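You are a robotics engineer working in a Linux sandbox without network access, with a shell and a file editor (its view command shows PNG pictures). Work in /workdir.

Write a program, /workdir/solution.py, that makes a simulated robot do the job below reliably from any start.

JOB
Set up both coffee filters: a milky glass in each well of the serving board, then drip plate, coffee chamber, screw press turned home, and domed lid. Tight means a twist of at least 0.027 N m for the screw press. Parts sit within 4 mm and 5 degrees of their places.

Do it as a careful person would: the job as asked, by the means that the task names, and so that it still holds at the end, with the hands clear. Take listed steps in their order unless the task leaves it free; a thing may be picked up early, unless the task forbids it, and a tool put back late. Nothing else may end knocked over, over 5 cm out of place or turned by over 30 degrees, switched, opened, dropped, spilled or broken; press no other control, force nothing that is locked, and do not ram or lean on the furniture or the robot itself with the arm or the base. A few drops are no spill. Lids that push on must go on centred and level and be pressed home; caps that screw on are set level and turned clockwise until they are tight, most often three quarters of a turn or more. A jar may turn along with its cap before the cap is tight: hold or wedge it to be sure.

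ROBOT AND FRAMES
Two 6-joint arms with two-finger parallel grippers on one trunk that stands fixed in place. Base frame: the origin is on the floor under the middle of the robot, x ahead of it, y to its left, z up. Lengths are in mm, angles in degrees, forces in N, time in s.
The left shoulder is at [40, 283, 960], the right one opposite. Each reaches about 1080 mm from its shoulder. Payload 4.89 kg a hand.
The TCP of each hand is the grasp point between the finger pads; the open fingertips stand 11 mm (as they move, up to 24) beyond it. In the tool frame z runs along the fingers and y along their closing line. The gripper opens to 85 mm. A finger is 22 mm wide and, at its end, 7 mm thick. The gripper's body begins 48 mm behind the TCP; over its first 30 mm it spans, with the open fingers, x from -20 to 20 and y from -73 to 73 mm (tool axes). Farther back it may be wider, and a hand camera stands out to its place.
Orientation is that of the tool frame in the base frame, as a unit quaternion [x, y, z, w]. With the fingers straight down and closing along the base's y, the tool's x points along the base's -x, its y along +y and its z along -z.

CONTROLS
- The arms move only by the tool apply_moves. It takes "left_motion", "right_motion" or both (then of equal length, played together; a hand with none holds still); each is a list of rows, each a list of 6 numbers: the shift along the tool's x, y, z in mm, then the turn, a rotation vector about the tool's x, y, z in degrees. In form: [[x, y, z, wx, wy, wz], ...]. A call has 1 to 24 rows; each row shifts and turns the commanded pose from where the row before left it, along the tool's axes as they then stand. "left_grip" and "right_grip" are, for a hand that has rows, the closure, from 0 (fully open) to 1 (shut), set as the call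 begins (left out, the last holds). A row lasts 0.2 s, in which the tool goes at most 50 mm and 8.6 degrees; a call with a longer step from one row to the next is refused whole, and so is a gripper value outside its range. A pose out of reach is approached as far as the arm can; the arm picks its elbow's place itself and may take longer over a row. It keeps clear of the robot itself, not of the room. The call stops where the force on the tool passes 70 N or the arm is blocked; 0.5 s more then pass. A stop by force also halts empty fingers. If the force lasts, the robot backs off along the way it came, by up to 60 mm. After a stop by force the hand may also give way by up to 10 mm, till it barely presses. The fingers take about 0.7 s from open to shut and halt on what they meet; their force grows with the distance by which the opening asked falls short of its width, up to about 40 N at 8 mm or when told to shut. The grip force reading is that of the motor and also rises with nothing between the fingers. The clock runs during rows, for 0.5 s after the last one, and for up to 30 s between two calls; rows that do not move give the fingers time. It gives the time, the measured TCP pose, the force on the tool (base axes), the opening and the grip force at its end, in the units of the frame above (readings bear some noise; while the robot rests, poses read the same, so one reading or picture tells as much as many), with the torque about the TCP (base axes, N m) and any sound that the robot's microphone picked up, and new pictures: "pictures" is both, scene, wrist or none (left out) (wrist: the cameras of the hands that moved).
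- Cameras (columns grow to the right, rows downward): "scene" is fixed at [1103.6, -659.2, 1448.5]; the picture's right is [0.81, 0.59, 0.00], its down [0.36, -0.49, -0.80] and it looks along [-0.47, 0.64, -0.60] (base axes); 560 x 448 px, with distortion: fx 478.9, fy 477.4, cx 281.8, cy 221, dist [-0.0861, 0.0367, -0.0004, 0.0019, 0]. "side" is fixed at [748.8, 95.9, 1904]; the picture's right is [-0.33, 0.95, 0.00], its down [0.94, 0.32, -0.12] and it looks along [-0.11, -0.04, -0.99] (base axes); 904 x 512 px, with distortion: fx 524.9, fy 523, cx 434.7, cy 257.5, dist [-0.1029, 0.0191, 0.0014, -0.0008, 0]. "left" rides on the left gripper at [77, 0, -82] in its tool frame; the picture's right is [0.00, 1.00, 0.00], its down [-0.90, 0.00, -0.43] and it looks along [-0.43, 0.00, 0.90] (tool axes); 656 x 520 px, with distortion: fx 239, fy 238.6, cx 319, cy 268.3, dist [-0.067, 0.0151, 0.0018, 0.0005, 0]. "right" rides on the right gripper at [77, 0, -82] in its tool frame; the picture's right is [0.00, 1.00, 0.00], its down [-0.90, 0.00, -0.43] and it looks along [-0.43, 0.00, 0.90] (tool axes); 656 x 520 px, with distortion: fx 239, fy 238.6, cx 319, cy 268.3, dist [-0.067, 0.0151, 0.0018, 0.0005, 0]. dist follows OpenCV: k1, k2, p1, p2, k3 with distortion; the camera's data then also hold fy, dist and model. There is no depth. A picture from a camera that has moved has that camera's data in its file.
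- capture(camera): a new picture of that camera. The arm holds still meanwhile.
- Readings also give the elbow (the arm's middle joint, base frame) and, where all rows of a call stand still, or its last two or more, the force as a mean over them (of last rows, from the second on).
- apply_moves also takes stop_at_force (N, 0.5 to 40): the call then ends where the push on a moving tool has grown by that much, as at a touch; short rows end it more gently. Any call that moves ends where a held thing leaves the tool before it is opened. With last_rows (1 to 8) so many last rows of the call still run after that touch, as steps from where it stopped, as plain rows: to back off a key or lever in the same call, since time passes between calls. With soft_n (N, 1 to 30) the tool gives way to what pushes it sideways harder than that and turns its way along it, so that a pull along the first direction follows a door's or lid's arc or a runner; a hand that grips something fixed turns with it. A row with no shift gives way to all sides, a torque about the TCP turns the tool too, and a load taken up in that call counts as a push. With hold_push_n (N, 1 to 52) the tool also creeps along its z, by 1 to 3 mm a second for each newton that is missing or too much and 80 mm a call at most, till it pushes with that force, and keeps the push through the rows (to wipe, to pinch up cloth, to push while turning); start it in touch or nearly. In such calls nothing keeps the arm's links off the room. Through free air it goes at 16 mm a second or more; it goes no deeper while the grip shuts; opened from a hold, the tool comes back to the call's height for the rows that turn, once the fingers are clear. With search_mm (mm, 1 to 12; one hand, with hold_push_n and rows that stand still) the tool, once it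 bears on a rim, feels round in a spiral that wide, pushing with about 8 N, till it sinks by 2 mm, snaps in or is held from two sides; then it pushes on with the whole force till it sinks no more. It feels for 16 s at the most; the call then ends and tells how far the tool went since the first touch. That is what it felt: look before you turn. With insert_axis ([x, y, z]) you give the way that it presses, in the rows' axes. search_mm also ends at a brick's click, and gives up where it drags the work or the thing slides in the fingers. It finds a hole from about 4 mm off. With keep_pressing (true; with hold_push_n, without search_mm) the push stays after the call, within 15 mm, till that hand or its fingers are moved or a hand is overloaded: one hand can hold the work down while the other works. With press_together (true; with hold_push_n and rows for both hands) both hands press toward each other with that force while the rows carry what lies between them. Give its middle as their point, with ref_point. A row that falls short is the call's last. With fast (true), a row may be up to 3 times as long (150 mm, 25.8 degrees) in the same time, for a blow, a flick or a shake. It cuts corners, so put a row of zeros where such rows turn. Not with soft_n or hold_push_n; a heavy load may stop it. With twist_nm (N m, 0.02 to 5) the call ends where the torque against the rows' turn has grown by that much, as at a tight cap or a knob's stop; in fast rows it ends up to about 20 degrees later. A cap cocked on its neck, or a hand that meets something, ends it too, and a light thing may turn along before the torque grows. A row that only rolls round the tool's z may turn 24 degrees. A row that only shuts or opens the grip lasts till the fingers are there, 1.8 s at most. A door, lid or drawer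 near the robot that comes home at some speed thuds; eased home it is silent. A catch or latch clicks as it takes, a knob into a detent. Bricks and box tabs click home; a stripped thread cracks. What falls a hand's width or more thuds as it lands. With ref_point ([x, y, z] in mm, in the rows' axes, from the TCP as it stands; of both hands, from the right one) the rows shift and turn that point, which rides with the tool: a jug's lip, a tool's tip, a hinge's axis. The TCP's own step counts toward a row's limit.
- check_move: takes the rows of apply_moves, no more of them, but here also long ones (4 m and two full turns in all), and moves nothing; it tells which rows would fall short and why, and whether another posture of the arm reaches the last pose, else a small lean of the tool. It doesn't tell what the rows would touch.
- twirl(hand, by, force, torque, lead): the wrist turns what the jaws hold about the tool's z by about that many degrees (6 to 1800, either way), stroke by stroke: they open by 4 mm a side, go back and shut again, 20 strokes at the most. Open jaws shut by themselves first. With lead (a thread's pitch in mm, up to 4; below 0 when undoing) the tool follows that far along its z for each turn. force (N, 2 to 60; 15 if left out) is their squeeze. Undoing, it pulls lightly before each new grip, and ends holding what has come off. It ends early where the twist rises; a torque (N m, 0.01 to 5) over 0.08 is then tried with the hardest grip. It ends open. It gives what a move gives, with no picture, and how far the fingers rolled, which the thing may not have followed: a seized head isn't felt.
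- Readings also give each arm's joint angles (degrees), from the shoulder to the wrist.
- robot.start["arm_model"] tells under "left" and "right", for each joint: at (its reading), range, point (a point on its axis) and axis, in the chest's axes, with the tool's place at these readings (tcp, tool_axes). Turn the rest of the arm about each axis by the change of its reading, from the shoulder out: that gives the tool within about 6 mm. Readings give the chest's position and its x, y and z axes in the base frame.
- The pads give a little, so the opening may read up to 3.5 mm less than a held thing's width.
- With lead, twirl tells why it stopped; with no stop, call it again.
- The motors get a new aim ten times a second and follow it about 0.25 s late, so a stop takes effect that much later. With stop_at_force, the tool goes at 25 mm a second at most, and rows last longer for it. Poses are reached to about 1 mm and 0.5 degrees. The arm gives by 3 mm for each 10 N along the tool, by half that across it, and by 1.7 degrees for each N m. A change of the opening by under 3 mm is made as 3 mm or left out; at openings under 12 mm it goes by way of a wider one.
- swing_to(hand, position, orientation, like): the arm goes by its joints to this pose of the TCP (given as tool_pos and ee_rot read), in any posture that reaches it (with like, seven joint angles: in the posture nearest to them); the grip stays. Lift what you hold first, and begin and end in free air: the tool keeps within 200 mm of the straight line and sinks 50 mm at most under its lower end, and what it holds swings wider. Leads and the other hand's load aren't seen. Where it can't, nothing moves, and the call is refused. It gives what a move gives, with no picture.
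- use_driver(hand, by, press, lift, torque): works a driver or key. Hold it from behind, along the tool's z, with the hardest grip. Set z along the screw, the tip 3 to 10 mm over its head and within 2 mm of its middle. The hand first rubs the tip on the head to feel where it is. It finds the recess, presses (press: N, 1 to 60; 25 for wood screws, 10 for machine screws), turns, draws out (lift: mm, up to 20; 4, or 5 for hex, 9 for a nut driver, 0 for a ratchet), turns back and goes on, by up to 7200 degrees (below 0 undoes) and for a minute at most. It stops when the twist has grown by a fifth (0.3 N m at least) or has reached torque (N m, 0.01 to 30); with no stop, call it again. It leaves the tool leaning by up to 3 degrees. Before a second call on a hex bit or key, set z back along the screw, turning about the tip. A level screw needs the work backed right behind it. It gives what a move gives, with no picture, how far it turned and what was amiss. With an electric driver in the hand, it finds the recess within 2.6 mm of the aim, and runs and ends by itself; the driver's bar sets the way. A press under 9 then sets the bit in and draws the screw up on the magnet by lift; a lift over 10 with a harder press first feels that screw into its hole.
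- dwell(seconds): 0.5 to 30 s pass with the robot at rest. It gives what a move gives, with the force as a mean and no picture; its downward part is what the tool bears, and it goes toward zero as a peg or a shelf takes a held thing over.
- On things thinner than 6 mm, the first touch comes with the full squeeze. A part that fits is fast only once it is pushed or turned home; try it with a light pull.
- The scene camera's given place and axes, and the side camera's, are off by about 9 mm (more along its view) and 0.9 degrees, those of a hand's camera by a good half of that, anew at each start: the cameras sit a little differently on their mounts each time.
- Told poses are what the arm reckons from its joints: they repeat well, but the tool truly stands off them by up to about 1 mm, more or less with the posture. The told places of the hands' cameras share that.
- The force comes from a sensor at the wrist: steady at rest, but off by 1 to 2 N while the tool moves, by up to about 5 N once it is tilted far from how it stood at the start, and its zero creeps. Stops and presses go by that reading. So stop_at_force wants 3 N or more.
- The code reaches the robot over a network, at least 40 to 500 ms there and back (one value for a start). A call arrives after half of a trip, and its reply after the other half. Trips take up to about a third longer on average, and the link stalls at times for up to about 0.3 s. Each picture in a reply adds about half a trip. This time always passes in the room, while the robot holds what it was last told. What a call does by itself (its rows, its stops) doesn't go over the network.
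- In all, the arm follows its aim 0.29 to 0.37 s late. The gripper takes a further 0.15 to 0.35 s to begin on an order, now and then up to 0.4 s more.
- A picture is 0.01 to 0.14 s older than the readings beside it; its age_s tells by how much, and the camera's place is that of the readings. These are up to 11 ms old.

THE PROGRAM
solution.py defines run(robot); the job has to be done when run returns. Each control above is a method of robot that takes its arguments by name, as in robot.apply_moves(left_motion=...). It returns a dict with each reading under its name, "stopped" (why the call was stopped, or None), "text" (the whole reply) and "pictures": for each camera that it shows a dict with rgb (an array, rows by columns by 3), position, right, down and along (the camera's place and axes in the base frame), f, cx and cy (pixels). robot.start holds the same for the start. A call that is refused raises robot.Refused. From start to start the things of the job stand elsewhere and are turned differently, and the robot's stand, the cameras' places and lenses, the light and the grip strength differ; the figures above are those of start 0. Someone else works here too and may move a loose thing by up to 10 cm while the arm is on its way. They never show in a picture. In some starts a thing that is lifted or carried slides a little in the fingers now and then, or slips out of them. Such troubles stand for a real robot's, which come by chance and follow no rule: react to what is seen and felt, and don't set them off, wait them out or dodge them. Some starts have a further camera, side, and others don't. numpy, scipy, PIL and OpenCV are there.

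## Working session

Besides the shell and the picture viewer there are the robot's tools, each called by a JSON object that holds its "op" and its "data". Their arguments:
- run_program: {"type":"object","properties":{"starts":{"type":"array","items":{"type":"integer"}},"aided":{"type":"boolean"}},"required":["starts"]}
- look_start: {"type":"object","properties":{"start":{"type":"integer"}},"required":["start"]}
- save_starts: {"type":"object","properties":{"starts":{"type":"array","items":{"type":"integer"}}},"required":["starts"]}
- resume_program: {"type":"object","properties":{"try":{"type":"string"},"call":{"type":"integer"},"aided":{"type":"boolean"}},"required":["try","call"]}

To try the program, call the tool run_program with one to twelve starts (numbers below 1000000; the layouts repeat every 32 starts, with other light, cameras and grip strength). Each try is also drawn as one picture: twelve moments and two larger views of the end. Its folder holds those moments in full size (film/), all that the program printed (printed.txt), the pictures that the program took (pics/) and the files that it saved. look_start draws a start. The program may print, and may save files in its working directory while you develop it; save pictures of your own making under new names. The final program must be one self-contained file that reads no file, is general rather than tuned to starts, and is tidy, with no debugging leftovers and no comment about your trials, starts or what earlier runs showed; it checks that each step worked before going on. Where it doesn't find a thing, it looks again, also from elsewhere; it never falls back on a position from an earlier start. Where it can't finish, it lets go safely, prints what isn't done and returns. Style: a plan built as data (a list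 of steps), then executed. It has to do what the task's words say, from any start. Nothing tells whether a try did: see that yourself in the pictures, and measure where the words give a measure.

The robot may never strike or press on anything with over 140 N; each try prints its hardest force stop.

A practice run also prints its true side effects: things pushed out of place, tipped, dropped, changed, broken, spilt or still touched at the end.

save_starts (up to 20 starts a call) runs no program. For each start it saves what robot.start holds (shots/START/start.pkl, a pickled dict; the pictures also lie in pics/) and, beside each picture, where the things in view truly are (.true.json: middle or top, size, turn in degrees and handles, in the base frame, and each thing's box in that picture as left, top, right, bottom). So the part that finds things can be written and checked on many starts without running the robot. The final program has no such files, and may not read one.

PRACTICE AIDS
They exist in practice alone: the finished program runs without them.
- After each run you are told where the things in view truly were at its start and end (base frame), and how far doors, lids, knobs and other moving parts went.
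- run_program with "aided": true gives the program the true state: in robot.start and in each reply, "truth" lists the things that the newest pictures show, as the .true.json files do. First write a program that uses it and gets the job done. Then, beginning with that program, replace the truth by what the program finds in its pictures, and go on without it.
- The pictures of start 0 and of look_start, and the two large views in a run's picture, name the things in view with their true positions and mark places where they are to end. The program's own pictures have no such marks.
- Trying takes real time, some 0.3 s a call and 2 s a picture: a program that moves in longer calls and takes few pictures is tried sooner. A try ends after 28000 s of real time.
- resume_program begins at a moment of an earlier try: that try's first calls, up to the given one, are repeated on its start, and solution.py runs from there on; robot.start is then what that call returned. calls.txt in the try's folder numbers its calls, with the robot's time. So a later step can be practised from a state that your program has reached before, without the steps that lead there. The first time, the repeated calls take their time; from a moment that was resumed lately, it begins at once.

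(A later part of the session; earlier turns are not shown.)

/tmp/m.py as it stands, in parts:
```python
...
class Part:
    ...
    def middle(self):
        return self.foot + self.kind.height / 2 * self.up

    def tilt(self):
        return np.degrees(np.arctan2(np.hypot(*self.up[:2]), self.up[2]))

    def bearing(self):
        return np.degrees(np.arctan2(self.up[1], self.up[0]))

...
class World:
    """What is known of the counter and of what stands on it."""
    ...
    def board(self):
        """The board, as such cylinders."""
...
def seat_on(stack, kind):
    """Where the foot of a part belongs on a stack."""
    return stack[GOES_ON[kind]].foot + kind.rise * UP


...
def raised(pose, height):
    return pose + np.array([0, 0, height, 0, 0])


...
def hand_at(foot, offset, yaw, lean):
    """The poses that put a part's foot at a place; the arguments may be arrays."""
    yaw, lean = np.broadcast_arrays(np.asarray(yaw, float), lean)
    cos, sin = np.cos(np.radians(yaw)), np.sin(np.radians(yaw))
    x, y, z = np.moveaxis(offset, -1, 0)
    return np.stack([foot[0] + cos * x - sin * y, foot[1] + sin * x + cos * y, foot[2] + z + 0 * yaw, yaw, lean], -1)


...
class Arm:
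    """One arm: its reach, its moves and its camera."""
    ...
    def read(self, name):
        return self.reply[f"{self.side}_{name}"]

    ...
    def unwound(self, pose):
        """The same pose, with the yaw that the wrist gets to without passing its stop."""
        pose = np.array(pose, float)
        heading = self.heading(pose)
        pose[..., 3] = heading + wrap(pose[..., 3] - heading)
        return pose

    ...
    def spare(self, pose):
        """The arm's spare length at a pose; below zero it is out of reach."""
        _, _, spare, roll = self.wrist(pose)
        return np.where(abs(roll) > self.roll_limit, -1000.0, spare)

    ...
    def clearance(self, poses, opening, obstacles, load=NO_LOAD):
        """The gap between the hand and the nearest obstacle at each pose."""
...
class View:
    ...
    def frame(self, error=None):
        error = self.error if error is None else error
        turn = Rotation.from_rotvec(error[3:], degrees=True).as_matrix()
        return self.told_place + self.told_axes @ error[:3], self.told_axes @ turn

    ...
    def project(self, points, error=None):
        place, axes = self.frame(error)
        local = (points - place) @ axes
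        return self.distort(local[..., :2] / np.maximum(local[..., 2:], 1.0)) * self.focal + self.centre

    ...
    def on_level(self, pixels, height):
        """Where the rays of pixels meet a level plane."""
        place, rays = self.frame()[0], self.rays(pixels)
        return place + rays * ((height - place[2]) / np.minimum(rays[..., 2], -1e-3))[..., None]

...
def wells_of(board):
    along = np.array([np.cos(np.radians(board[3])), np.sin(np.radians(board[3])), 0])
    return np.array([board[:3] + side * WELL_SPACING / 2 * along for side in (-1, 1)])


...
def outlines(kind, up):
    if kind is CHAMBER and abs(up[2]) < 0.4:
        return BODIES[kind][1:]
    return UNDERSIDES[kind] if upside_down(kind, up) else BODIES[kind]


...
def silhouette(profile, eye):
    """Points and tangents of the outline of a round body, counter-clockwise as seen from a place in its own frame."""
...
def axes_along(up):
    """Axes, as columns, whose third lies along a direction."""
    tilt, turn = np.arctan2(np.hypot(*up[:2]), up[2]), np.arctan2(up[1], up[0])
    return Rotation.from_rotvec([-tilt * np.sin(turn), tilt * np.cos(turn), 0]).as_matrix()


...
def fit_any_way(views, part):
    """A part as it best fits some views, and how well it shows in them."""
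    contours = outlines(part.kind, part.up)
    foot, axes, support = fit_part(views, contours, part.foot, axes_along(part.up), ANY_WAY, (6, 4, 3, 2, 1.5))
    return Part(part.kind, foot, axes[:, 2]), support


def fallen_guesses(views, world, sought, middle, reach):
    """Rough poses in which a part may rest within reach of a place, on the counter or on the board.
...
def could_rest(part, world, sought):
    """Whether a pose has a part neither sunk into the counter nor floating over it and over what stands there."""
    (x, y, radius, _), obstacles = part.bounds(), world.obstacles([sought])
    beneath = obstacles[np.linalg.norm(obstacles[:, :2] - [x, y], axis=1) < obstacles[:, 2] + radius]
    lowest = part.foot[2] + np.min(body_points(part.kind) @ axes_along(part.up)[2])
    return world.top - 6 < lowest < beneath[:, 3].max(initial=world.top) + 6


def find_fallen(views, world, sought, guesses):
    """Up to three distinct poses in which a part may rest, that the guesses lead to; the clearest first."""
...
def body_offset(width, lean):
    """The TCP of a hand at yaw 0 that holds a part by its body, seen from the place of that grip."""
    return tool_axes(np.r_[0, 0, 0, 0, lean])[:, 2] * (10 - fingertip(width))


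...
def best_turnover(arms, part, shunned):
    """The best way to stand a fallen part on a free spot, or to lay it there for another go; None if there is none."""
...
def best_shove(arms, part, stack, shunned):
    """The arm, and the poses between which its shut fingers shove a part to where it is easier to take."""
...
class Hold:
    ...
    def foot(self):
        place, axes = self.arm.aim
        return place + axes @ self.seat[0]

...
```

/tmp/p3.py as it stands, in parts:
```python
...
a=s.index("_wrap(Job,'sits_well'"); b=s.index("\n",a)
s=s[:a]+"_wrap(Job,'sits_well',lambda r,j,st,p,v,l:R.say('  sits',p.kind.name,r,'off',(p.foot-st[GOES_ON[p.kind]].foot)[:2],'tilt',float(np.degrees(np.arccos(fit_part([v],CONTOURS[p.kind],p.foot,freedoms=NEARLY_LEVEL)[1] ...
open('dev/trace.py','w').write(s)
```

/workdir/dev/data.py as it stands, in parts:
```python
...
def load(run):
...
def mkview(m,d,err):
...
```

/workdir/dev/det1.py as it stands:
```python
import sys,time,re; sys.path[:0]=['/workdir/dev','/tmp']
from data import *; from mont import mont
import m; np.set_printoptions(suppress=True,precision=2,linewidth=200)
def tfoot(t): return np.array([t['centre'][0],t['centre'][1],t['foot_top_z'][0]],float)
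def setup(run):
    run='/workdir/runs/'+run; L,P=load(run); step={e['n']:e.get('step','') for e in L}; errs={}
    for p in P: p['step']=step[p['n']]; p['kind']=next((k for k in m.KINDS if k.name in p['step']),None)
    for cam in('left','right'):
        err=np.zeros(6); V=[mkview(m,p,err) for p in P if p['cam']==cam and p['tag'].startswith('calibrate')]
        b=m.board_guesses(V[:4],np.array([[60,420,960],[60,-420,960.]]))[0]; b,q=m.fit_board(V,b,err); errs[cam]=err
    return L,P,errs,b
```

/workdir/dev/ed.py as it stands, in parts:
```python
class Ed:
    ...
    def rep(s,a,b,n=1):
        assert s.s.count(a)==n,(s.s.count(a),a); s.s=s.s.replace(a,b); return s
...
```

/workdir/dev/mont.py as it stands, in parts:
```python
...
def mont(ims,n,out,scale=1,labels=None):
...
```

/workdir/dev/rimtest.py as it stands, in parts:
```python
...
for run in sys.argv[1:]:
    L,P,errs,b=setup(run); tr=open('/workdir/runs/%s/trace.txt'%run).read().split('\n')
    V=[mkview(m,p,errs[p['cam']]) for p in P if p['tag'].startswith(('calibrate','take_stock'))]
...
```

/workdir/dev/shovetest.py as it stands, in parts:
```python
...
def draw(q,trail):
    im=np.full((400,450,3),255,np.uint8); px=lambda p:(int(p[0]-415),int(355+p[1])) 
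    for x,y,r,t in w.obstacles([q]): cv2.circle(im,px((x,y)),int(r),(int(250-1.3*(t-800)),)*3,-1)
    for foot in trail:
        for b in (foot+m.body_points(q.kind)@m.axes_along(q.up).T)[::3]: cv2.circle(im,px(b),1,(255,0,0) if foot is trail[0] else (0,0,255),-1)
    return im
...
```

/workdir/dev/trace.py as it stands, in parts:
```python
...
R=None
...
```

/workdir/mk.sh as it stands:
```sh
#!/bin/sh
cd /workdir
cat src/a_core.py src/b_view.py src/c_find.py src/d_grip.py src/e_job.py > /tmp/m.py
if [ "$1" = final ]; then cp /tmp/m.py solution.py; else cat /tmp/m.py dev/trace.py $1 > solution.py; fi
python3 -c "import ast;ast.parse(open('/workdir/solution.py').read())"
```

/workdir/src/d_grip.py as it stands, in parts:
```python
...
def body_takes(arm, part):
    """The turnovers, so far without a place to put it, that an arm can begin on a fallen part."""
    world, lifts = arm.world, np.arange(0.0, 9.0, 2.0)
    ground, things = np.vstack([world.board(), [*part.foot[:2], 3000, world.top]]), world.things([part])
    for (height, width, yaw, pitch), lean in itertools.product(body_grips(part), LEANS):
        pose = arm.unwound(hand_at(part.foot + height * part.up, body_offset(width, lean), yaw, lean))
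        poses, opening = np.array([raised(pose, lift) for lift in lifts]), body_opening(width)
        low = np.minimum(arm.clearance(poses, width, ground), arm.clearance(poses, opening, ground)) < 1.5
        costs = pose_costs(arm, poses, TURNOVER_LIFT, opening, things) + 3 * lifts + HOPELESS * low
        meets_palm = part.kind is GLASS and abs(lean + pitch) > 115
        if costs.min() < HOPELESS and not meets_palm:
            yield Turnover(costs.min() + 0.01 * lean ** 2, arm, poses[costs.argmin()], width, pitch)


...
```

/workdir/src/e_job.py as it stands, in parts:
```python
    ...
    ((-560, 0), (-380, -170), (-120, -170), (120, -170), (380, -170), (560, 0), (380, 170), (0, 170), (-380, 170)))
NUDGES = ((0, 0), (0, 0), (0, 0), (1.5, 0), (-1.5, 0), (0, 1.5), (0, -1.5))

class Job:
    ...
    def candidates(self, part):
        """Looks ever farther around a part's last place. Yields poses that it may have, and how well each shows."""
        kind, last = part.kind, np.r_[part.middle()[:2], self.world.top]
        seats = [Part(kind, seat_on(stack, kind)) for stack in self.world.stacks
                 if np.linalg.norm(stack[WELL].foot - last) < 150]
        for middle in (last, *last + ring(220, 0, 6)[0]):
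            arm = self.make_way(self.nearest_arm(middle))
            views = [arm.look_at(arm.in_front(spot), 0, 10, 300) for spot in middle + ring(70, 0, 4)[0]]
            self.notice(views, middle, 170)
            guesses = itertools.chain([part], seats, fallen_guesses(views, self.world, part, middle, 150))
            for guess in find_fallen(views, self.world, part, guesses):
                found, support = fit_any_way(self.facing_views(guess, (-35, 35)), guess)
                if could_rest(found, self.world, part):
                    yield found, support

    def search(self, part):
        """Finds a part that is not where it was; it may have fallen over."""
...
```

{"op": "run_program", "data": {"starts": [1228], "aided": true}}

```text
start 1228: the program ran to its end; ended at 693 s after 354 calls; force stops 0; side effects: none; picture: runs/055_start1228/film.png
truly, at the start (base frame, mm): milky glass middle [830.0, 98.0, 842.0], turned -83.0 degrees; drip plate middle [828.0, 247.0, 809.0], turned -87.0 degrees; coffee chamber middle [752.0, 398.0, 830.0], turned -90.0 degrees; domed lid middle [710.0, 240.0, 818.0], turned -78.0 degrees; milky glass middle [790.0, -253.0, 842.0], turned -5.0 degrees; drip plate middle [843.0, -372.0, 809.0], turned -81.0 degrees; coffee chamber middle [686.0, -366.0, 830.0], turned -50.0 degrees; domed lid middle [668.0, -202.0, 818.0], turned -151.0 degrees; screw press middle [699.0, 85.0, 823.0], turned -121.0 degrees; screw press middle [691.0, -2.0, 823.0], turned 87.0 degrees; juice glass middle [950.0, 215.0, 848.0], turned -90.0 degrees; serving board middle [805.0, -60.0, 809.0], turned -90.0 degrees
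truly, at the end (base frame, mm): milky glass middle [806.0, -2.0, 850.0], turned -92.0 degrees; drip plate middle [805.0, -2.0, 896.0], turned -156.0 degrees; coffee chamber middle [805.0, -2.0, 925.0], turned -160.0 degrees; domed lid middle [806.0, -2.0, 968.0], turned -80.0 degrees; milky glass middle [806.0, -119.0, 850.0], turned 2.0 degrees; drip plate middle [806.0, -118.0, 896.0], turned 172.0 degrees; coffee chamber middle [806.0, -118.0, 925.0], turned -150.0 degrees; domed lid middle [807.0, -118.0, 968.0], turned -150.0 degrees; screw press middle [805.0, -2.0, 940.0], turned 165.0 degrees; screw press middle [806.0, -118.0, 940.0], turned -28.0 degrees
truly, parts that move: utensil drawer slides from 0 (shut) to 315 (open) mm: 0 at the start, 0 to 0 on the way, 0 at the end; spoon drawer slides from 0 (shut) to 315 (open) mm: 0 at the start, 0 to 0 on the way, 0 at the end
199   426s    tighten True turned 2216 ['-0.003', '0.060', '0.050', '0.037', '0.043']
317   614s    tighten True turned 2164 ['0.010', '0.053', '0.057', '0.040', '0.027']
330   638s    support domed lid 0.68 true [ 1.  -0.   0.3] 1
Both filters are set up.
```

```bash
cd /workdir && cat dev/reach1.py | head -20; cat > dev/case1228.py <<'E'
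import sys; sys.path[:0]=['/workdir/dev']
from det1 import *
import glob,pickle,os
L,P,errs,b=setup('055_start1228')
K={k.name:k for k in (m.WELL,*m.KINDS)}
d=pickle.load(open(sorted(glob.glob('runs/055_start1228/world_*.pkl'))[0],'rb'))
w=m.World(top=d['top'],clutter=d['clutter'],places=d['places']); w.loose=[m.Part(K[k],f,u) for k,f,u in d['loose']]; w.stacks=[{K[k]:m.Part(K[k],f,u) for k,f,u in s} for s in d['stacks']]
g=[p for p in w.loose if p.kind is m.GLASS]; g.sort(key=lambda p:p.foot[1]); w.loose.remove(g[0]); st=min(w.stacks,key=lambda s:s[m.WELL].foot[1]); st[m.GLASS]=m.Part(m.GLASS,m.seat_on(st,m.GLASS)); part=g[1]
def V(n):
    f=glob.glob('runs/054_start1228/pics/%03d_*.png'%n)[0][:-4]; cam=f.split('_')[-1]
    return mkview(m,dict(file=f,cam=cam,reply={cam+'_grip_width':85}),errs[cam])
if __name__=='__main__':
    print(w.clutter)
    views=[V(n) for n in (57,58,59,60)]; mid=np.array([880,-10,w.top]); part.foot=mid.copy()
    t=time.time(); found=m.find_fallen(views,w,part,m.fallen_guesses(views,w,part,mid,150)); print(time.time()-t)
    ims=[]
    for f in found:
        print(f.middle(),f.up,'4 views',m.fit_any_way(views,f)[1])
        for ns in ((57,),(58,),(59,),(60,),(64,),(65,),(64,65),(74,),(57,58,59,60,64)):
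            p,s=m.fit_any_way([V(n) for n in ns],f); print('   ',ns,p.middle(),p.up,'%.2f'%s)
        for n in (57,60,64,65):
            v=V(n); A=m.axes_along(f.up); pts=np.vstack([f.foot+m.silhouette(pr,(v.frame()[0]-f.foot)@A)[0]@A.T for pr,_ in m.outlines(f.kind,f.up)])
            im=draw(v,pts,(255,0,0),sc=2); c=np.clip(v.project(f.middle()[None])[0]*2,200,[1112,840]).astype(int); ims.append(im[c[1]-200:c[1]+200,c[0]-200:c[0]+200])
    mont(ims,4,'/tmp/a.png')
E
python3 dev/case1228.py
```

```text
import sys; sys.path[:0]=['/workdir/dev']
from det1 import *
import pickle,json,glob
class Rb: pass
rb=Rb(); rb.start=pickle.load(open('shots/21/start.pkl','rb'))
w=m.World(top=800.); arms=[m.Arm(rb,s,w) for s in('left','right')]
if __name__=='__main__':
  print([a.base for a in arms],arms[0].span,arms[0].neck,arms[0].length,arms[0].sideways,arms[1].sideways)
  for k,foot in((m.PLATE,[1065,-150,800.]),(m.CHAMBER,[1002,5,800.])):
    p=m.Part(k,np.array(foot)); w.loose=[p]
    for a in arms:
        print(k.name,a.side,np.linalg.norm((p.foot-a.base)[:2]))
        for lean in range(25,76,5):
            off=m.grip_offset(k,lean); poses=m.hand_at(p.foot,off,a.heading(p.foot)+m.TURNS,lean)
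            i=np.argmax(a.spare(poses)); lift=m.hover_height(w,p)-10
            print('  ',lean,off,m.TURNS[i],'spare %.1f lifted %.1f'%(a.spare(poses)[i],a.spare(m.raised(poses,lift))[i]),'clear %.1f'%a.clearance(poses,85,np.zeros((0,4)))[i])
  print('farthest distance from the base by kind')
  for k in m.KINDS:
    for lean in (k.max_lean,55,60,65):
      for d in range(1200,800,-2):
[[ 990.76   59.69   80.    828.9 ]
 [1002.76 -132.31   71.    853.9 ]
 [ 957.76  449.69   41.    828.9 ]
 [ 948.76  215.69   35.    898.9 ]
 [ 999.76 -312.31   86.    868.9 ]]
16.514742136001587
[935.37 -49.99 828.27] [ 0.62 -0.78  0.08] 4 views 0.7953890489913544
    (57,) [935.1  -49.61 828.77] [ 0.62 -0.78  0.08] 0.82
    (58,) [934.89 -49.39 829.33] [ 0.62 -0.78  0.08] 0.82
    (59,) [934.58 -49.68 828.97] [ 0.62 -0.78  0.08] 0.80
    (60,) [935.14 -50.09 828.3 ] [ 0.62 -0.78  0.08] 0.81
    (64,) [936.77 -53.29 831.  ] [ 0.61 -0.79  0.11] 0.41
    (65,) [935.37 -49.99 828.27] [ 0.62 -0.78  0.08] 0.00
    (64, 65) [936.77 -53.29 831.  ] [ 0.61 -0.79  0.11] 0.41
    (74,) [936.78 -52.36 830.14] [ 0.61 -0.79  0.1 ] 0.43
    (57, 58, 59, 60, 64) [936.06 -50.38 827.38] [ 0.62 -0.78  0.08] 0.72
```

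View /tmp/a.png

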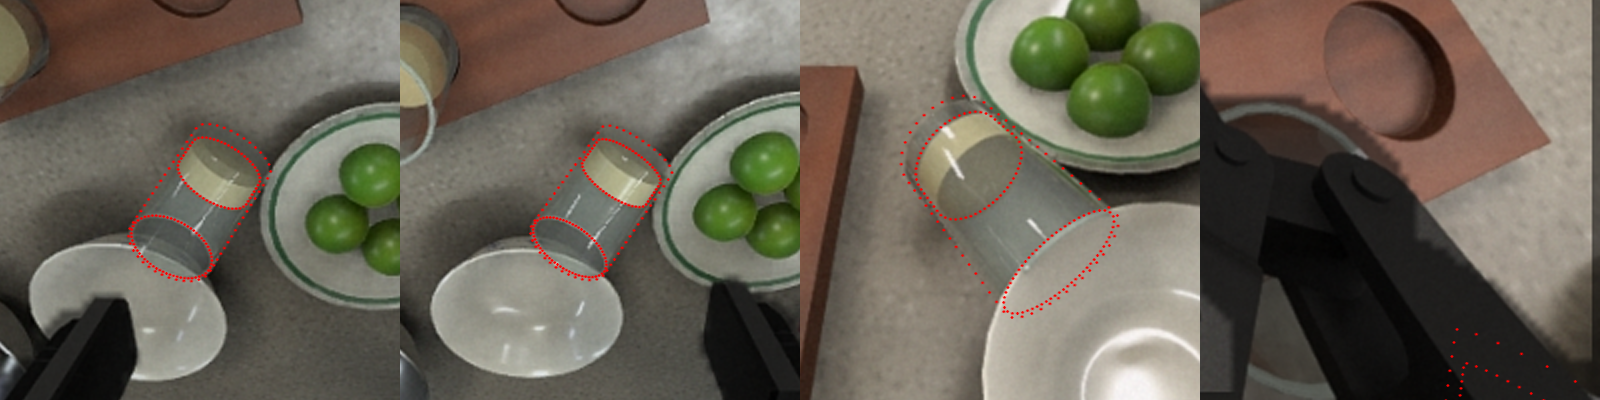

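```bash
cd /workdir && cat > dev/falsepos.py <<'E'
import sys; sys.path[:0]=['/workdir/dev']
from det1 import *
import glob,pickle,os
K={k.name:k for k in (m.WELL,*m.KINDS)}
runs=[f.split('/')[1] for f in sorted(glob.glob('runs/0[3-5]*/log.pkl'))]
sel=[]
for r in runs:
    L=pickle.load(open('runs/%s/log.pkl'%r,'rb'))
    if any('calibrate' in e['tag'] for e in L) and any('search' in e['tag'] and e['pics'] for e in L) and any(e['reply'].get('truth') for e in L): sel.append(r)
print(sel,flush=True)
for r in sel[int(sys.argv[1])::2]:
    L,P,errs,b=setup(r)
    tr=open('runs/%s/trace.txt'%r).read().split('\n'); num=lambda l:[float(x) for x in l[l.index('[')+1:l.index(']')].split()]
    S=[p for p in P if 'search' in p['tag'] and 'facing' not in p['tag'] and p['cam'] in errs][:4]
    if len(S)<4: continue
    views=[mkview(m,p,errs[p['cam']]) for p in S]
    w=m.World(top=b[2]); w.stacks=[{m.WELL:m.Part(m.WELL,x)} for x in m.wells_of(b)]; w.clutter=np.reshape([num(l) for l in tr if '   clutter' in l],(-1,4))
    T={}
    for p in P:
        if p['n']<=S[-1]['n']:
            for t in p['truth'] or []:
                if t['name'] in K:
                    if p in S or p['n']>S[0]['n']-1: T[t['name'],tuple(np.round(np.array(t['centre'])/8))]=t
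    w.loose=[m.Part(K[t['name']],np.array(t['centre'],float)-[0,0,K[t['name']].height/2]) for t in T.values()]
    mid=np.mean([v.on_level(np.array([[319,268+55.]]),b[2])[0] for v in views],0)
    for kind in m.KINDS:
        part=m.Part(kind,mid.copy())
        found=m.find_fallen(views,w,part,m.fallen_guesses(views,w,part,mid,150))
        print(r,kind.name,[('%.2f'%m.fit_any_way(views,f)[1],f.middle().round().tolist(),int(f.tilt())) for f in found],flush=True)
E
(OMP_NUM_THREADS=1 timeout 560 python3 dev/falsepos.py 0 > /tmp/fp0.txt 2>&1 &) ; OMP_NUM_THREADS=1 timeout 560 python3 dev/falsepos.py 1 > /tmp/fp1.txt 2>&1; sleep 5; cat /tmp/fp0.txt /tmp/fp1.txt | cut -c1-200
```

```text
['033_start40', '033_start42', '036_start46', '038_start64', '038_start65', '038_start66', '038_start67', '039_start64', '039_start65', '043_start64', '043_start65', '043_start66', '048_start21', '049
033_start40 milky glass []
033_start40 drip plate [('0.43', [932.0, -1.0, 833.0], 138)]
033_start40 coffee chamber [('0.52', [975.0, -5.0, 831.0], 84), ('0.44', [981.0, 39.0, 837.0], 44), ('0.45', [908.0, 90.0, 846.0], 142)]
033_start40 screw press [('0.58', [1125.0, 29.0, 842.0], 37), ('0.53', [980.0, -27.0, 813.0], 118)]
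033_start40 domed lid [('0.52', [924.0, -11.0, 836.0], 126), ('0.48', [966.0, 47.0, 813.0], 146)]
036_start46 milky glass [('0.44', [1075.0, -322.0, 834.0], 93)]
036_start46 drip plate [('0.63', [1198.0, -197.0, 819.0], 32), ('0.56', [944.0, -174.0, 842.0], 133), ('0.49', [937.0, -129.0, 832.0], 134)]
036_start46 coffee chamber [('0.59', [1051.0, -324.0, 844.0], 67), ('0.54', [1042.0, -266.0, 841.0], 70)]
036_start46 screw press [('0.52', [1057.0, -262.0, 839.0], 63), ('0.50', [920.0, -168.0, 835.0], 56), ('0.51', [941.0, -274.0, 831.0], 43)]
036_start46 domed lid [('0.52', [1039.0, -289.0, 849.0], 109), ('0.51', [955.0, -174.0, 823.0], 138), ('0.45', [935.0, -124.0, 827.0], 136)]
038_start65 milky glass []
038_start65 drip plate []
038_start65 coffee chamber []
038_start65 screw press [('0.47', [727.0, -17.0, 829.0], 84), ('0.47', [736.0, -267.0, 815.0], 109)]
038_start65 domed lid [('0.47', [725.0, -255.0, 829.0], 126)]
038_start67 milky glass []
038_start67 drip plate [('0.51', [1120.0, -92.0, 841.0], 150)]
038_start67 coffee chamber []
038_start67 screw press [('0.45', [962.0, 87.0, 827.0], 111)]
038_start67 domed lid [('0.47', [974.0, 160.0, 828.0], 116), ('0.48', [937.0, 145.0, 836.0], 115)]
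039_start65 milky glass []
039_start65 drip plate []
039_start65 coffee chamber [('0.49', [661.0, -212.0, 852.0], 65)]
039_start65 screw press [('0.69', [935.0, 54.0, 834.0], 54)]
039_start65 domed lid [('0.47', [670.0, -179.0, 832.0], 96)]
043_start65 milky glass []
043_start65 drip plate []
043_start65 coffee chamber [('0.44', [752.0, -266.0, 837.0], 45), ('0.41', [809.0, -227.0, 832.0], 70), ('0.42', [765.0, -163.0, 840.0], 96)]
043_start65 screw press [('0.67', [731.0, -35.0, 828.0], 76)]
043_start65 domed lid [('0.47', [732.0, -254.0, 827.0], 121), ('0.43', [888.0, -209.0, 837.0], 78)]
048_start21 milky glass []
048_start21 drip plate [('0.48', [1006.0, 6.0, 853.0], 171)]
048_start21 coffee chamber []
048_start21 screw press [('0.46', [1048.0, -168.0, 822.0], 108)]
048_start21 domed lid [('0.51', [1058.0, -159.0, 824.0], 20)]
051_start51 milky glass []
051_start51 drip plate [('0.48', [955.0, 55.0, 830.0], 139), ('0.45', [1121.0, -67.0, 840.0], 146), ('0.48', [977.0, -91.0, 845.0], 134)]
051_start51 coffee chamber [('0.53', [915.0, -187.0, 850.0], 32), ('0.50', [1021.0, 47.0, 843.0], 39)]
051_start51 screw press [('0.58', [1013.0, 44.0, 822.0], 107), ('0.53', [1116.0, -217.0, 828.0], 61), ('0.47', [1032.0, 14.0, 819.0], 126)]
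051_start51 domed lid [('0.60', [969.0, 20.0, 826.0], 135), ('0.51', [948.0, 56.0, 828.0], 147), ('0.47', [1009.0, -127.0, 821.0], 136)]
['033_start40', '033_start42', '036_start46', '038_start64', '038_start65', '038_start66', '038_start67', '039_start64', '039_start65', '043_start64', '043_start65', '043_start66', '048_start21', '049
033_start42 milky glass []
033_start42 drip plate [('0.56', [981.0, 155.0, 820.0], 151), ('0.49', [933.0, 119.0, 839.0], 143)]
033_start42 coffee chamber [('0.46', [1200.0, 175.0, 829.0], 81), ('0.44', [996.0, 158.0, 841.0], 153)]
033_start42 screw press [('0.54', [1129.0, 130.0, 838.0], 39), ('0.46', [1022.0, 16.0, 831.0], 66), ('0.45', [1042.0, 167.0, 813.0], 105)]
033_start42 domed lid [('0.54', [967.0, 70.0, 826.0], 117), ('0.53', [946.0, 106.0, 818.0], 149), ('0.54', [943.0, 147.0, 837.0], 133)]
038_start64 milky glass []
038_start64 drip plate [('0.53', [1119.0, -95.0, 843.0], 150)]
038_start64 coffee chamber [('0.49', [952.0, -51.0, 840.0], 144)]
038_start64 screw press [('0.44', [964.0, 88.0, 824.0], 115)]
038_start64 domed lid [('0.53', [936.0, 133.0, 818.0], 126)]
038_start66 milky glass []
038_start66 drip plate [('0.55', [1120.0, -93.0, 840.0], 148), ('0.44', [1115.0, -49.0, 837.0], 138), ('0.46', [943.0, 131.0, 827.0], 139)]
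038_start66 coffee chamber [('0.49', [943.0, -46.0, 847.0], 145)]
038_start66 screw press []
038_start66 domed lid [('0.44', [951.0, 89.0, 842.0], 113)]
039_start64 milky glass []
039_start64 drip plate [('0.46', [974.0, 38.0, 827.0], 136), ('0.49', [986.0, -56.0, 839.0], 131), ('0.45', [1106.0, 112.0, 828.0], 44)]
039_start64 coffee chamber [('0.55', [1196.0, 149.0, 833.0], 96), ('0.45', [982.0, -6.0, 842.0], 54)]
039_start64 screw press [('0.66', [1126.0, 96.0, 844.0], 35), ('0.56', [980.0, 36.0, 846.0], 55), ('0.52', [995.0, 53.0, 816.0], 121)]
039_start64 domed lid [('0.58', [965.0, 23.0, 830.0], 125), ('0.57', [995.0, -47.0, 826.0], 135), ('0.49', [963.0, 62.0, 834.0], 130)]
043_start64 milky glass []
043_start64 drip plate [('0.55', [940.0, 98.0, 829.0], 146), ('0.53', [1115.0, -106.0, 844.0], 150), ('0.49', [1121.0, -69.0, 841.0], 145)]
043_start64 coffee chamber [('0.42', [986.0, 79.0, 836.0], 45)]
043_start64 screw press [('0.54', [992.0, 49.0, 822.0], 125), ('0.50', [961.0, 93.0, 825.0], 115)]
043_start64 domed lid [('0.54', [973.0, 46.0, 817.0], 123), ('0.53', [944.0, 107.0, 820.0], 150), ('0.48', [1034.0, -24.0, 821.0], 138)]
043_start66 milky glass []
043_start66 drip plate [('0.58', [937.0, 126.0, 838.0], 140), ('0.56', [1120.0, -95.0, 840.0], 149), ('0.53', [1005.0, -24.0, 843.0], 135)]
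043_start66 coffee chamber [('0.46', [992.0, 68.0, 832.0], 91), ('0.47', [887.0, 122.0, 846.0], 44)]
043_start66 screw press [('0.55', [993.0, 48.0, 820.0], 123), ('0.47', [964.0, 76.0, 846.0], 45), ('0.50', [1004.0, -11.0, 833.0], 45)]
043_start66 domed lid [('0.56', [922.0, 106.0, 835.0], 127), ('0.51', [1031.0, -26.0, 819.0], 138)]
049_start21 milky glass []
049_start21 drip plate [('0.48', [1006.0, 2.0, 853.0], 170)]
049_start21 coffee chamber [('0.49', [948.0, 34.0, 853.0], 61)]
049_start21 screw press [('0.44', [1019.0, -159.0, 836.0], 57)]
049_start21 domed lid [('0.48', [1059.0, -158.0, 824.0], 19), ('0.47', [1010.0, 6.0, 850.0], 165)]
051_start81 milky glass []
051_start81 drip plate []
051_start81 coffee chamber [('0.42', [794.0, -151.0, 857.0], 50)]
051_start81 screw press [('0.49', [781.0, -272.0, 816.0], 114)]
051_start81 domed lid [('0.48', [787.0, -254.0, 826.0], 120)]
```

```bash
cd /workdir && cat > dev/case1228b.py <<'E'
import sys; sys.path[:0]=['/workdir/dev']
from case1228 import *
class Rb: pass
rb=Rb(); rb.start=pickle.load(open('shots/12/start.pkl','rb')); arms=[m.Arm(rb,s,w) for s in('left','right')]
up=np.array([0.62,-0.78,0.06]); up/=np.linalg.norm(up); part.up=up; part.foot=np.array([935.4,-50,828.5])-42.5*up
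stack=max(w.stacks,key=lambda s:s[m.WELL].foot[1])
t=time.time(); way=m.best_turnover(arms,part,[]); print(way and (way.arm.side,way.cost,way.take,way.put),time.time()-t)
try: s=m.best_shove(arms,part,stack,[]); print(s[0].side,s[1],s[2])
except m.Unfinished as e: print(e)
E
python3 dev/case1228b.py
```

```text
None 0.206315279006958
no hand has the reach and the room to get at the milky glass
```

```bash
cd /workdir && python3 - <<'E'
import glob,pickle,numpy as np
for f in sorted(glob.glob('runs/0[2-5]*/trace.txt')):
    tr=open(f).read().split('\n'); cur=''
    if not any('calibrate' in l for l in tr): continue
    L=pickle.load(open(f.replace('trace.txt','log.pkl'),'rb'))
    for i,l in enumerate(tr):
        if '== ' in l: cur=l.split('== ')[1]
        if 'left the tool' in l:
            n=int(l.split()[0]); e=L[n]; sd='left' if 'left_motion' in e['args'] else 'right'
            nxt=next((x for x in tr[i:] if 'searched' in x or '== ' in x),'')
            print(f.split('/')[1],cur[8:24],e['tag'].split('/')[-2],np.round(e['reply'][sd+'_tool_pos']).tolist(),'|',' '.join(nxt.split()[2:])[:75],'|',open(f.replace('trace.txt','printed.txt')).read().strip().split('\n')[-1][:12])
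E
python3 - <<'E'
import glob,os,json
for r in ('054_start1223','054_start1226','054_start1217','054_start1219','054_start1237'):
    print(r,len(glob.glob('/workdir/runs/%s/pics/*.png'%r)))
E
```

```text
054_start1223 96
054_start1226 95
054_start1217 95
054_start1219 98
054_start1237 95Traceback (most recent call last):
  File "<stdin>", line 11, in <module>
IndexError: list index out of range
```

```bash
cd /workdir && python3 - <<'E'
import glob,pickle,numpy as np
tot=0
for f in sorted(glob.glob('runs/0[2-5]*/trace.txt')):
    tr=open(f).read().split('\n'); cur=''
    if not any('== calibrate' in l for l in tr): continue
    tot+=1
    L={e['n']:e for e in pickle.load(open(f.replace('trace.txt','log.pkl'),'rb'))}
    for i,l in enumerate(tr):
        if '== ' in l: cur=l.split('== ')[1]
        if 'left the tool' in l and l.split()[0].isdigit() and int(l.split()[0]) in L:
            n=int(l.split()[0]); e=L[n]; sd='left' if 'left_motion' in e['args'] else 'right'
            nxt=next((x for x in tr[i:] if 'searched' in x or '== ' in x),'')
            print(f.split('/')[1],cur[8:24],e['tag'].split('/')[-2],np.round(e['reply'][sd+'_tool_pos']).astype(int).tolist(),'|',' '.join(nxt.split()[2:])[:62],'|',open(f.replace('trace.txt','printed.txt')).read().strip().split('\n')[-1][:8])
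print(tot)
E
python3 - <<'E'
import json,glob
for r in ('054_start1226','054_start1223'):
    print(r,[int(f.split('/')[-1][:3]) for f in sorted(glob.glob('/workdir/runs/%s/pics/*.png'%r))][-32:])
E
```

```text
054_start1226 [122, 123, 124, 125, 132, 133, 245, 247, 248, 249, 250, 251, 253, 259, 260, 417, 419, 420, 421, 422, 423, 424, 430, 433, 434, 435, 436, 437, 438, 444, 446, 448]
054_start1223 [127, 128, 129, 130, 137, 138, 247, 249, 250, 251, 252, 253, 254, 261, 263, 400, 401, 402, 403, 404, 406, 407, 413, 415, 416, 417, 418, 419, 420, 427, 429, 430]Traceback (most recent call last):
  File "<stdin>", line 13, in <module>
IndexError: list index out of range
```

```bash
cd /workdir && python3 - <<'E'
import glob,pickle,numpy as np
tot=0
for f in sorted(glob.glob('runs/0[2-5]*/trace.txt')):
    tr=open(f).read().split('\n'); cur=''
    if not any('== calibrate' in l for l in tr): continue
    tot+=1
    L={e['n']:e for e in pickle.load(open(f.replace('trace.txt','log.pkl'),'rb'))}
    for i,l in enumerate(tr):
        if '== ' in l: cur=l.split('== ')[1]
        if 'left the tool' in l and '!!' in l:
            n=int(l.split()[0]); e=L[n]; sd='left' if 'left_motion' in e['args'] else 'right'
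            nxt=next((x for x in tr[i:] if 'searched' in x or '== ' in x),'')
            print(f.split('/')[1],cur[8:24],e['tag'][-20:],np.round(e['reply'][sd+'_tool_pos']).astype(int).tolist(),'|',' '.join(nxt.split()[2:])[:62],'|',open(f.replace('trace.txt','printed.txt')).read().strip().split('\n')[-1][:8])
print(tot)
E
```

```text
022_start6 fee chamber edge  [737, -288, 947] | == drop drip plate edge |  80   25
022_start6 ed lid edge  [756, -163, 890] | == drop coffee chamber lay |  80   25
024_start9 coffee chamber o sight_seat/look_from [784, 218, 927] | searched coffee chamber [736. 282.3 829.7] 0.00 err [-2. 0.3 - | Both fil
025_start2 milky glass of f sight_seat/look_from [897, -130, 923] | searched milky glass [ 893.3 -191.2 841.8] 0.00 err [ 1.3 -1.2 | Not done
048_start21 milky glass of f sight_seat/look_from [793, -92, 913] | searched milky glass [845.6 -82.9 842.1] 0.00 err [ 0.6 -0.9 0 | Not done
049_start21 milky glass of f sight_seat/look_from [785, -87, 916] | searched milky glass [838.8 -99.2 842.4] 0.00 err [ 0.8 -0.2 0 | Both fil
051_start51 milky glass of f sight_seat/look_from [898, -120, 916] | searched milky glass [ 897.9 -185.2 842. ] 0.00 err [ 0.9 -1.2 | Both fil
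051_start81 domed lid of fil /put/lower/look_from [749, -154, 1019] | searched domed lid [ 749.8 -153.8 969.2] 0.24 err [0.8 1.2 1.2 | Both fil
68
```

```bash
cd /workdir && cat > dev/case1228c.py <<'E'
import sys; sys.path[:0]=['/workdir/dev']
from case1228 import *
import itertools
class Rb: pass
rb=Rb(); rb.start=pickle.load(open('shots/12/start.pkl','rb')); arms=[m.Arm(rb,s,w) for s in('left','right')]
up=np.array([0.62,-0.78,0.06]); up/=np.linalg.norm(up); part.up=up; part.foot=np.array([935.4,-50,828.5])-42.5*up
ground,things=np.vstack([w.board(),[*part.foot[:2],3000,w.top]]),w.things([part]); R=[]
for arm,h,dy,turn,lean,extra in itertools.product(arms,(35,45,55,65),(0,-20,20),(0,180),m.LEANS,(12,20)):
    width=52+9*h/85; pose=arm.unwound(m.hand_at(part.foot+h*up,m.body_offset(width,lean),part.bearing()+turn+dy,lean))
    poses=np.array([m.raised(pose,l) for l in (0,4,8)]); op=width+extra
    sp=np.minimum(arm.spare(poses),arm.spare(m.raised(poses,60))); gap=arm.clearance(poses,op,things); low=np.minimum(arm.clearance(poses,op,ground),arm.clearance(poses,width,ground))
    ok=(sp>3)&(low>1.5)
    if ok.any(): i=np.argmax(np.where(ok,gap,-99)); R.append((round(gap[i],1),arm.side,h,dy,turn,int(lean),extra,4*int(i),int(sp[i])))
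R.sort(reverse=True); seen=set()
for r in R:
    k=(r[1],r[2],r[3],r[6])
    if k not in seen and r[0]>-2: seen.add(k); print(*r)
E
python3 dev/case1228c.py | head -50
```

```text
11.6 left 65 0 180 -30 20 8 9
11.0 left 65 0 180 -50 12 8 59
9.8 left 45 -20 180 -30 12 8 4
9.2 left 45 -20 180 -30 20 8 4
9.0 left 55 -20 180 -55 20 8 43
7.8 left 55 0 180 -30 12 8 18
6.9 left 55 0 180 -30 20 8 18
6.5 left 55 -20 180 -55 12 4 43
5.9 right 55 20 180 -20 12 8 4
5.8 left 55 20 0 25 12 8 9
5.2 right 55 0 180 -55 12 8 3
5.2 left 35 -20 180 -30 12 8 13
4.7 left 35 -20 180 -35 20 8 26
4.3 left 45 0 180 -25 12 8 10
3.7 right 55 20 180 -20 20 8 4
3.5 right 55 0 180 -55 20 8 3
3.3 left 55 20 0 25 20 8 9
2.0 left 45 0 180 -25 20 8 10
1.8 right 45 20 180 -20 12 8 6
1.6 right 45 0 180 -55 20 8 4
1.6 left 45 20 0 30 12 8 37
1.5 left 65 20 0 50 20 8 70
1.2 right 45 0 180 -55 12 8 4
1.1 right 45 20 180 -20 20 8 6
1.0 right 65 20 180 -45 20 4 49
0.6 left 45 20 0 25 20 8 18
0.4 left 65 -20 180 -55 20 0 33
0.4 left 35 0 180 -45 12 8 78
0.2 right 35 20 180 -20 20 8 8
0.2 left 35 20 0 20 20 8 8
0.1 right 35 0 180 -50 12 8 3
-0.3 left 35 0 180 -25 20 8 20
-1.2 right 35 20 180 -20 12 8 8
-1.2 left 35 20 0 20 12 8 8
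-1.3 left 65 20 0 50 12 8 70
-1.6 right 65 20 180 -45 12 0 49
```

```bash
cd /workdir && python3 - <<'E'
import sys; sys.path.insert(0,'dev')
from ed import Ed
with Ed('e_job.py') as e:
    e.rep('''                if could_rest(found, self.world, part):
                    yield found, support
''','''                if could_rest(found, self.world, part):
                    yield found, support
                yield guess, fit_any_way(views, guess)[1] - UNCONFIRMED
''')
    e.rep('''NUDGES = (''','''UNCONFIRMED = 0.18    # how much better a part must show from above alone, where its neighbours block the closer views
NUDGES = (''')
with Ed('d_grip.py') as e:
    e.rep('abs(lean + pitch) > 115','abs(lean + pitch) > 125')
E
./mk.sh; awk 'length>120' src/*.py; python3 dev/case1228b.py; grep -n "reach True\|== set" runs/055_start1228/trace.txt | head -6; python3 dev/mkresume2.py 055_start1228 36 GLASS 880 -10 930 && ./mk.sh /tmp/xr.py
```

```text
('left', np.float64(442.4690651438019), array([946.07, -63.42, 837.44, -51.52,  35.  ]), array([ 819.83,  126.79,  838.05, -102.02,   35.  ])) 0.4541201591491699
no hand has the reach and the room to get at the milky glass
25: 19    67s == set the milky glass of filter 1
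29: 23   102s   reach True right cost 0.00 [ 790.1 -254.2  875.7    2.5    0. ]
38: 31   116s == set the milky glass of filter 2
42: 35   129s   reach True left cost 0.00 [830.2  98.1 875.7 -13.5   0. ]
51: 43   144s == set the drip plate of filter 1
55: 47   156s   reach True right cost 0.00 [ 843.  -373.3  817.6   -6.4    0. ]
set the milky glass of filter 2 [('drip plate', [828.1, 246.5, 798.9]), ('drip plate', [843.7, -373.4, 798.9]), ('coffee chamber', [751.8, 398.3, 798.9]), ('coffee chamber', [686.9, -366.6, 798.9]), ('screw press', [699.3, 84.5, 798.9]), ('screw press', [691.8, -2.8, 798.9]), ('domed lid', [710.5, 239.7, 798.9]), ('domed lid', [668.7, -202.9, 798.9])]
```

{"op": "resume_program", "data": {"try": "054_start1228", "call": 40, "aided": true}}

```text
start 1228: the program ran to its end; ended at 332 s after 54 calls; force stops 0; side effects: none; picture: runs/056_start1228/film.png
truly, at the start (base frame, mm): milky glass middle [830.0, 98.0, 842.0], turned -83.0 degrees; drip plate middle [828.0, 247.0, 809.0], turned -87.0 degrees; coffee chamber middle [752.0, 398.0, 830.0], turned -90.0 degrees; domed lid middle [710.0, 240.0, 818.0], turned -78.0 degrees; milky glass middle [790.0, -253.0, 842.0], turned -5.0 degrees; drip plate middle [843.0, -372.0, 809.0], turned -81.0 degrees; coffee chamber middle [686.0, -366.0, 830.0], turned -50.0 degrees; domed lid middle [668.0, -202.0, 818.0], turned -151.0 degrees; screw press middle [699.0, 85.0, 823.0], turned -121.0 degrees; screw press middle [691.0, -2.0, 823.0], turned 87.0 degrees; juice glass middle [950.0, 215.0, 848.0], turned -90.0 degrees; serving board middle [805.0, -60.0, 809.0], turned -90.0 degrees
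truly, at the end (base frame, mm): milky glass middle [804.0, -2.0, 850.0], turned 145.0 degrees; drip plate middle [828.0, 247.0, 809.0], turned -87.0 degrees; coffee chamber middle [752.0, 398.0, 830.0], turned -90.0 degrees; domed lid middle [710.0, 240.0, 818.0], turned -78.0 degrees; milky glass middle [806.0, -119.0, 850.0], turned 4.0 degrees; drip plate middle [843.0, -372.0, 809.0], turned -81.0 degrees; coffee chamber middle [686.0, -366.0, 830.0], turned -50.0 degrees; domed lid middle [668.0, -202.0, 818.0], turned -151.0 degrees; screw press middle [699.0, 85.0, 823.0], turned -121.0 degrees; screw press middle [691.0, -2.0, 823.0], turned 87.0 degrees
truly, parts that move: utensil drawer slides from 0 (shut) to 315 (open) mm: 0 at the start, 0 to 0 on the way, 0 at the end; spoon drawer slides from 0 (shut) to 315 (open) mm: 0 at the start, 0 to 0 on the way, 0 at the end
 10   185s   confirm milky glass 0.39 [936.9 -52.5 830.3] 84.15
 10   185s   searched milky glass [937.1 -51.4 827.2] 85.30 err [ 2.1 -2.4 -1.8] tilt 85
 10   185s   turnover left 441.68 [947.8 -64.8 836.6 -51.5  35. ] [ 819.8  126.8  837.4 -102.    35. ]
 26   244s   searched milky glass [829.1 143.2 828. ] 87.00 err [ 0.1  0.2 -1. ] tilt 87
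 26   244s   turnover left 42.63 [ 823.5  115.3  836.3 -101.3  -40. ] [812.9 124.6 869.8 -27.   45. ]
 33   270s !! carry_to/pick/find_grip/rearrange/turn_over stopped in row 11 (left hand): the force on the tool changed by as much as was asked; the commanded pose now lies on the row's line, as far al
 40   284s   MOVED milky glass [813.5 124.8 798.3] [826.9 117.3 798.3] err [-0.1 -0.7 -1.2] tilt 0
 42   306s   searched milky glass [826.6 117.5 840.8] 0.00 err [-0.4 -0.5 -1.2] tilt 0
Both filters are set up.
```

```bash
cd /workdir && ./mk.sh final && diff /tmp/final_a.py solution.py; md5sum solution.py; cp solution.py /tmp/final_b.py
```

```text
1156c1156
<         meets_palm = part.kind is GLASS and abs(lean + pitch) > 115
---
>         meets_palm = part.kind is GLASS and abs(lean + pitch) > 125
1443a1444
> UNCONFIRMED = 0.18    # how much better a part must show from above alone, where its neighbours block the closer views
1587a1589
>                 yield guess, fit_any_way(views, guess)[1] - UNCONFIRMED
d9858d2afb150e4db02dfe716afe8e5a  solution.py
```

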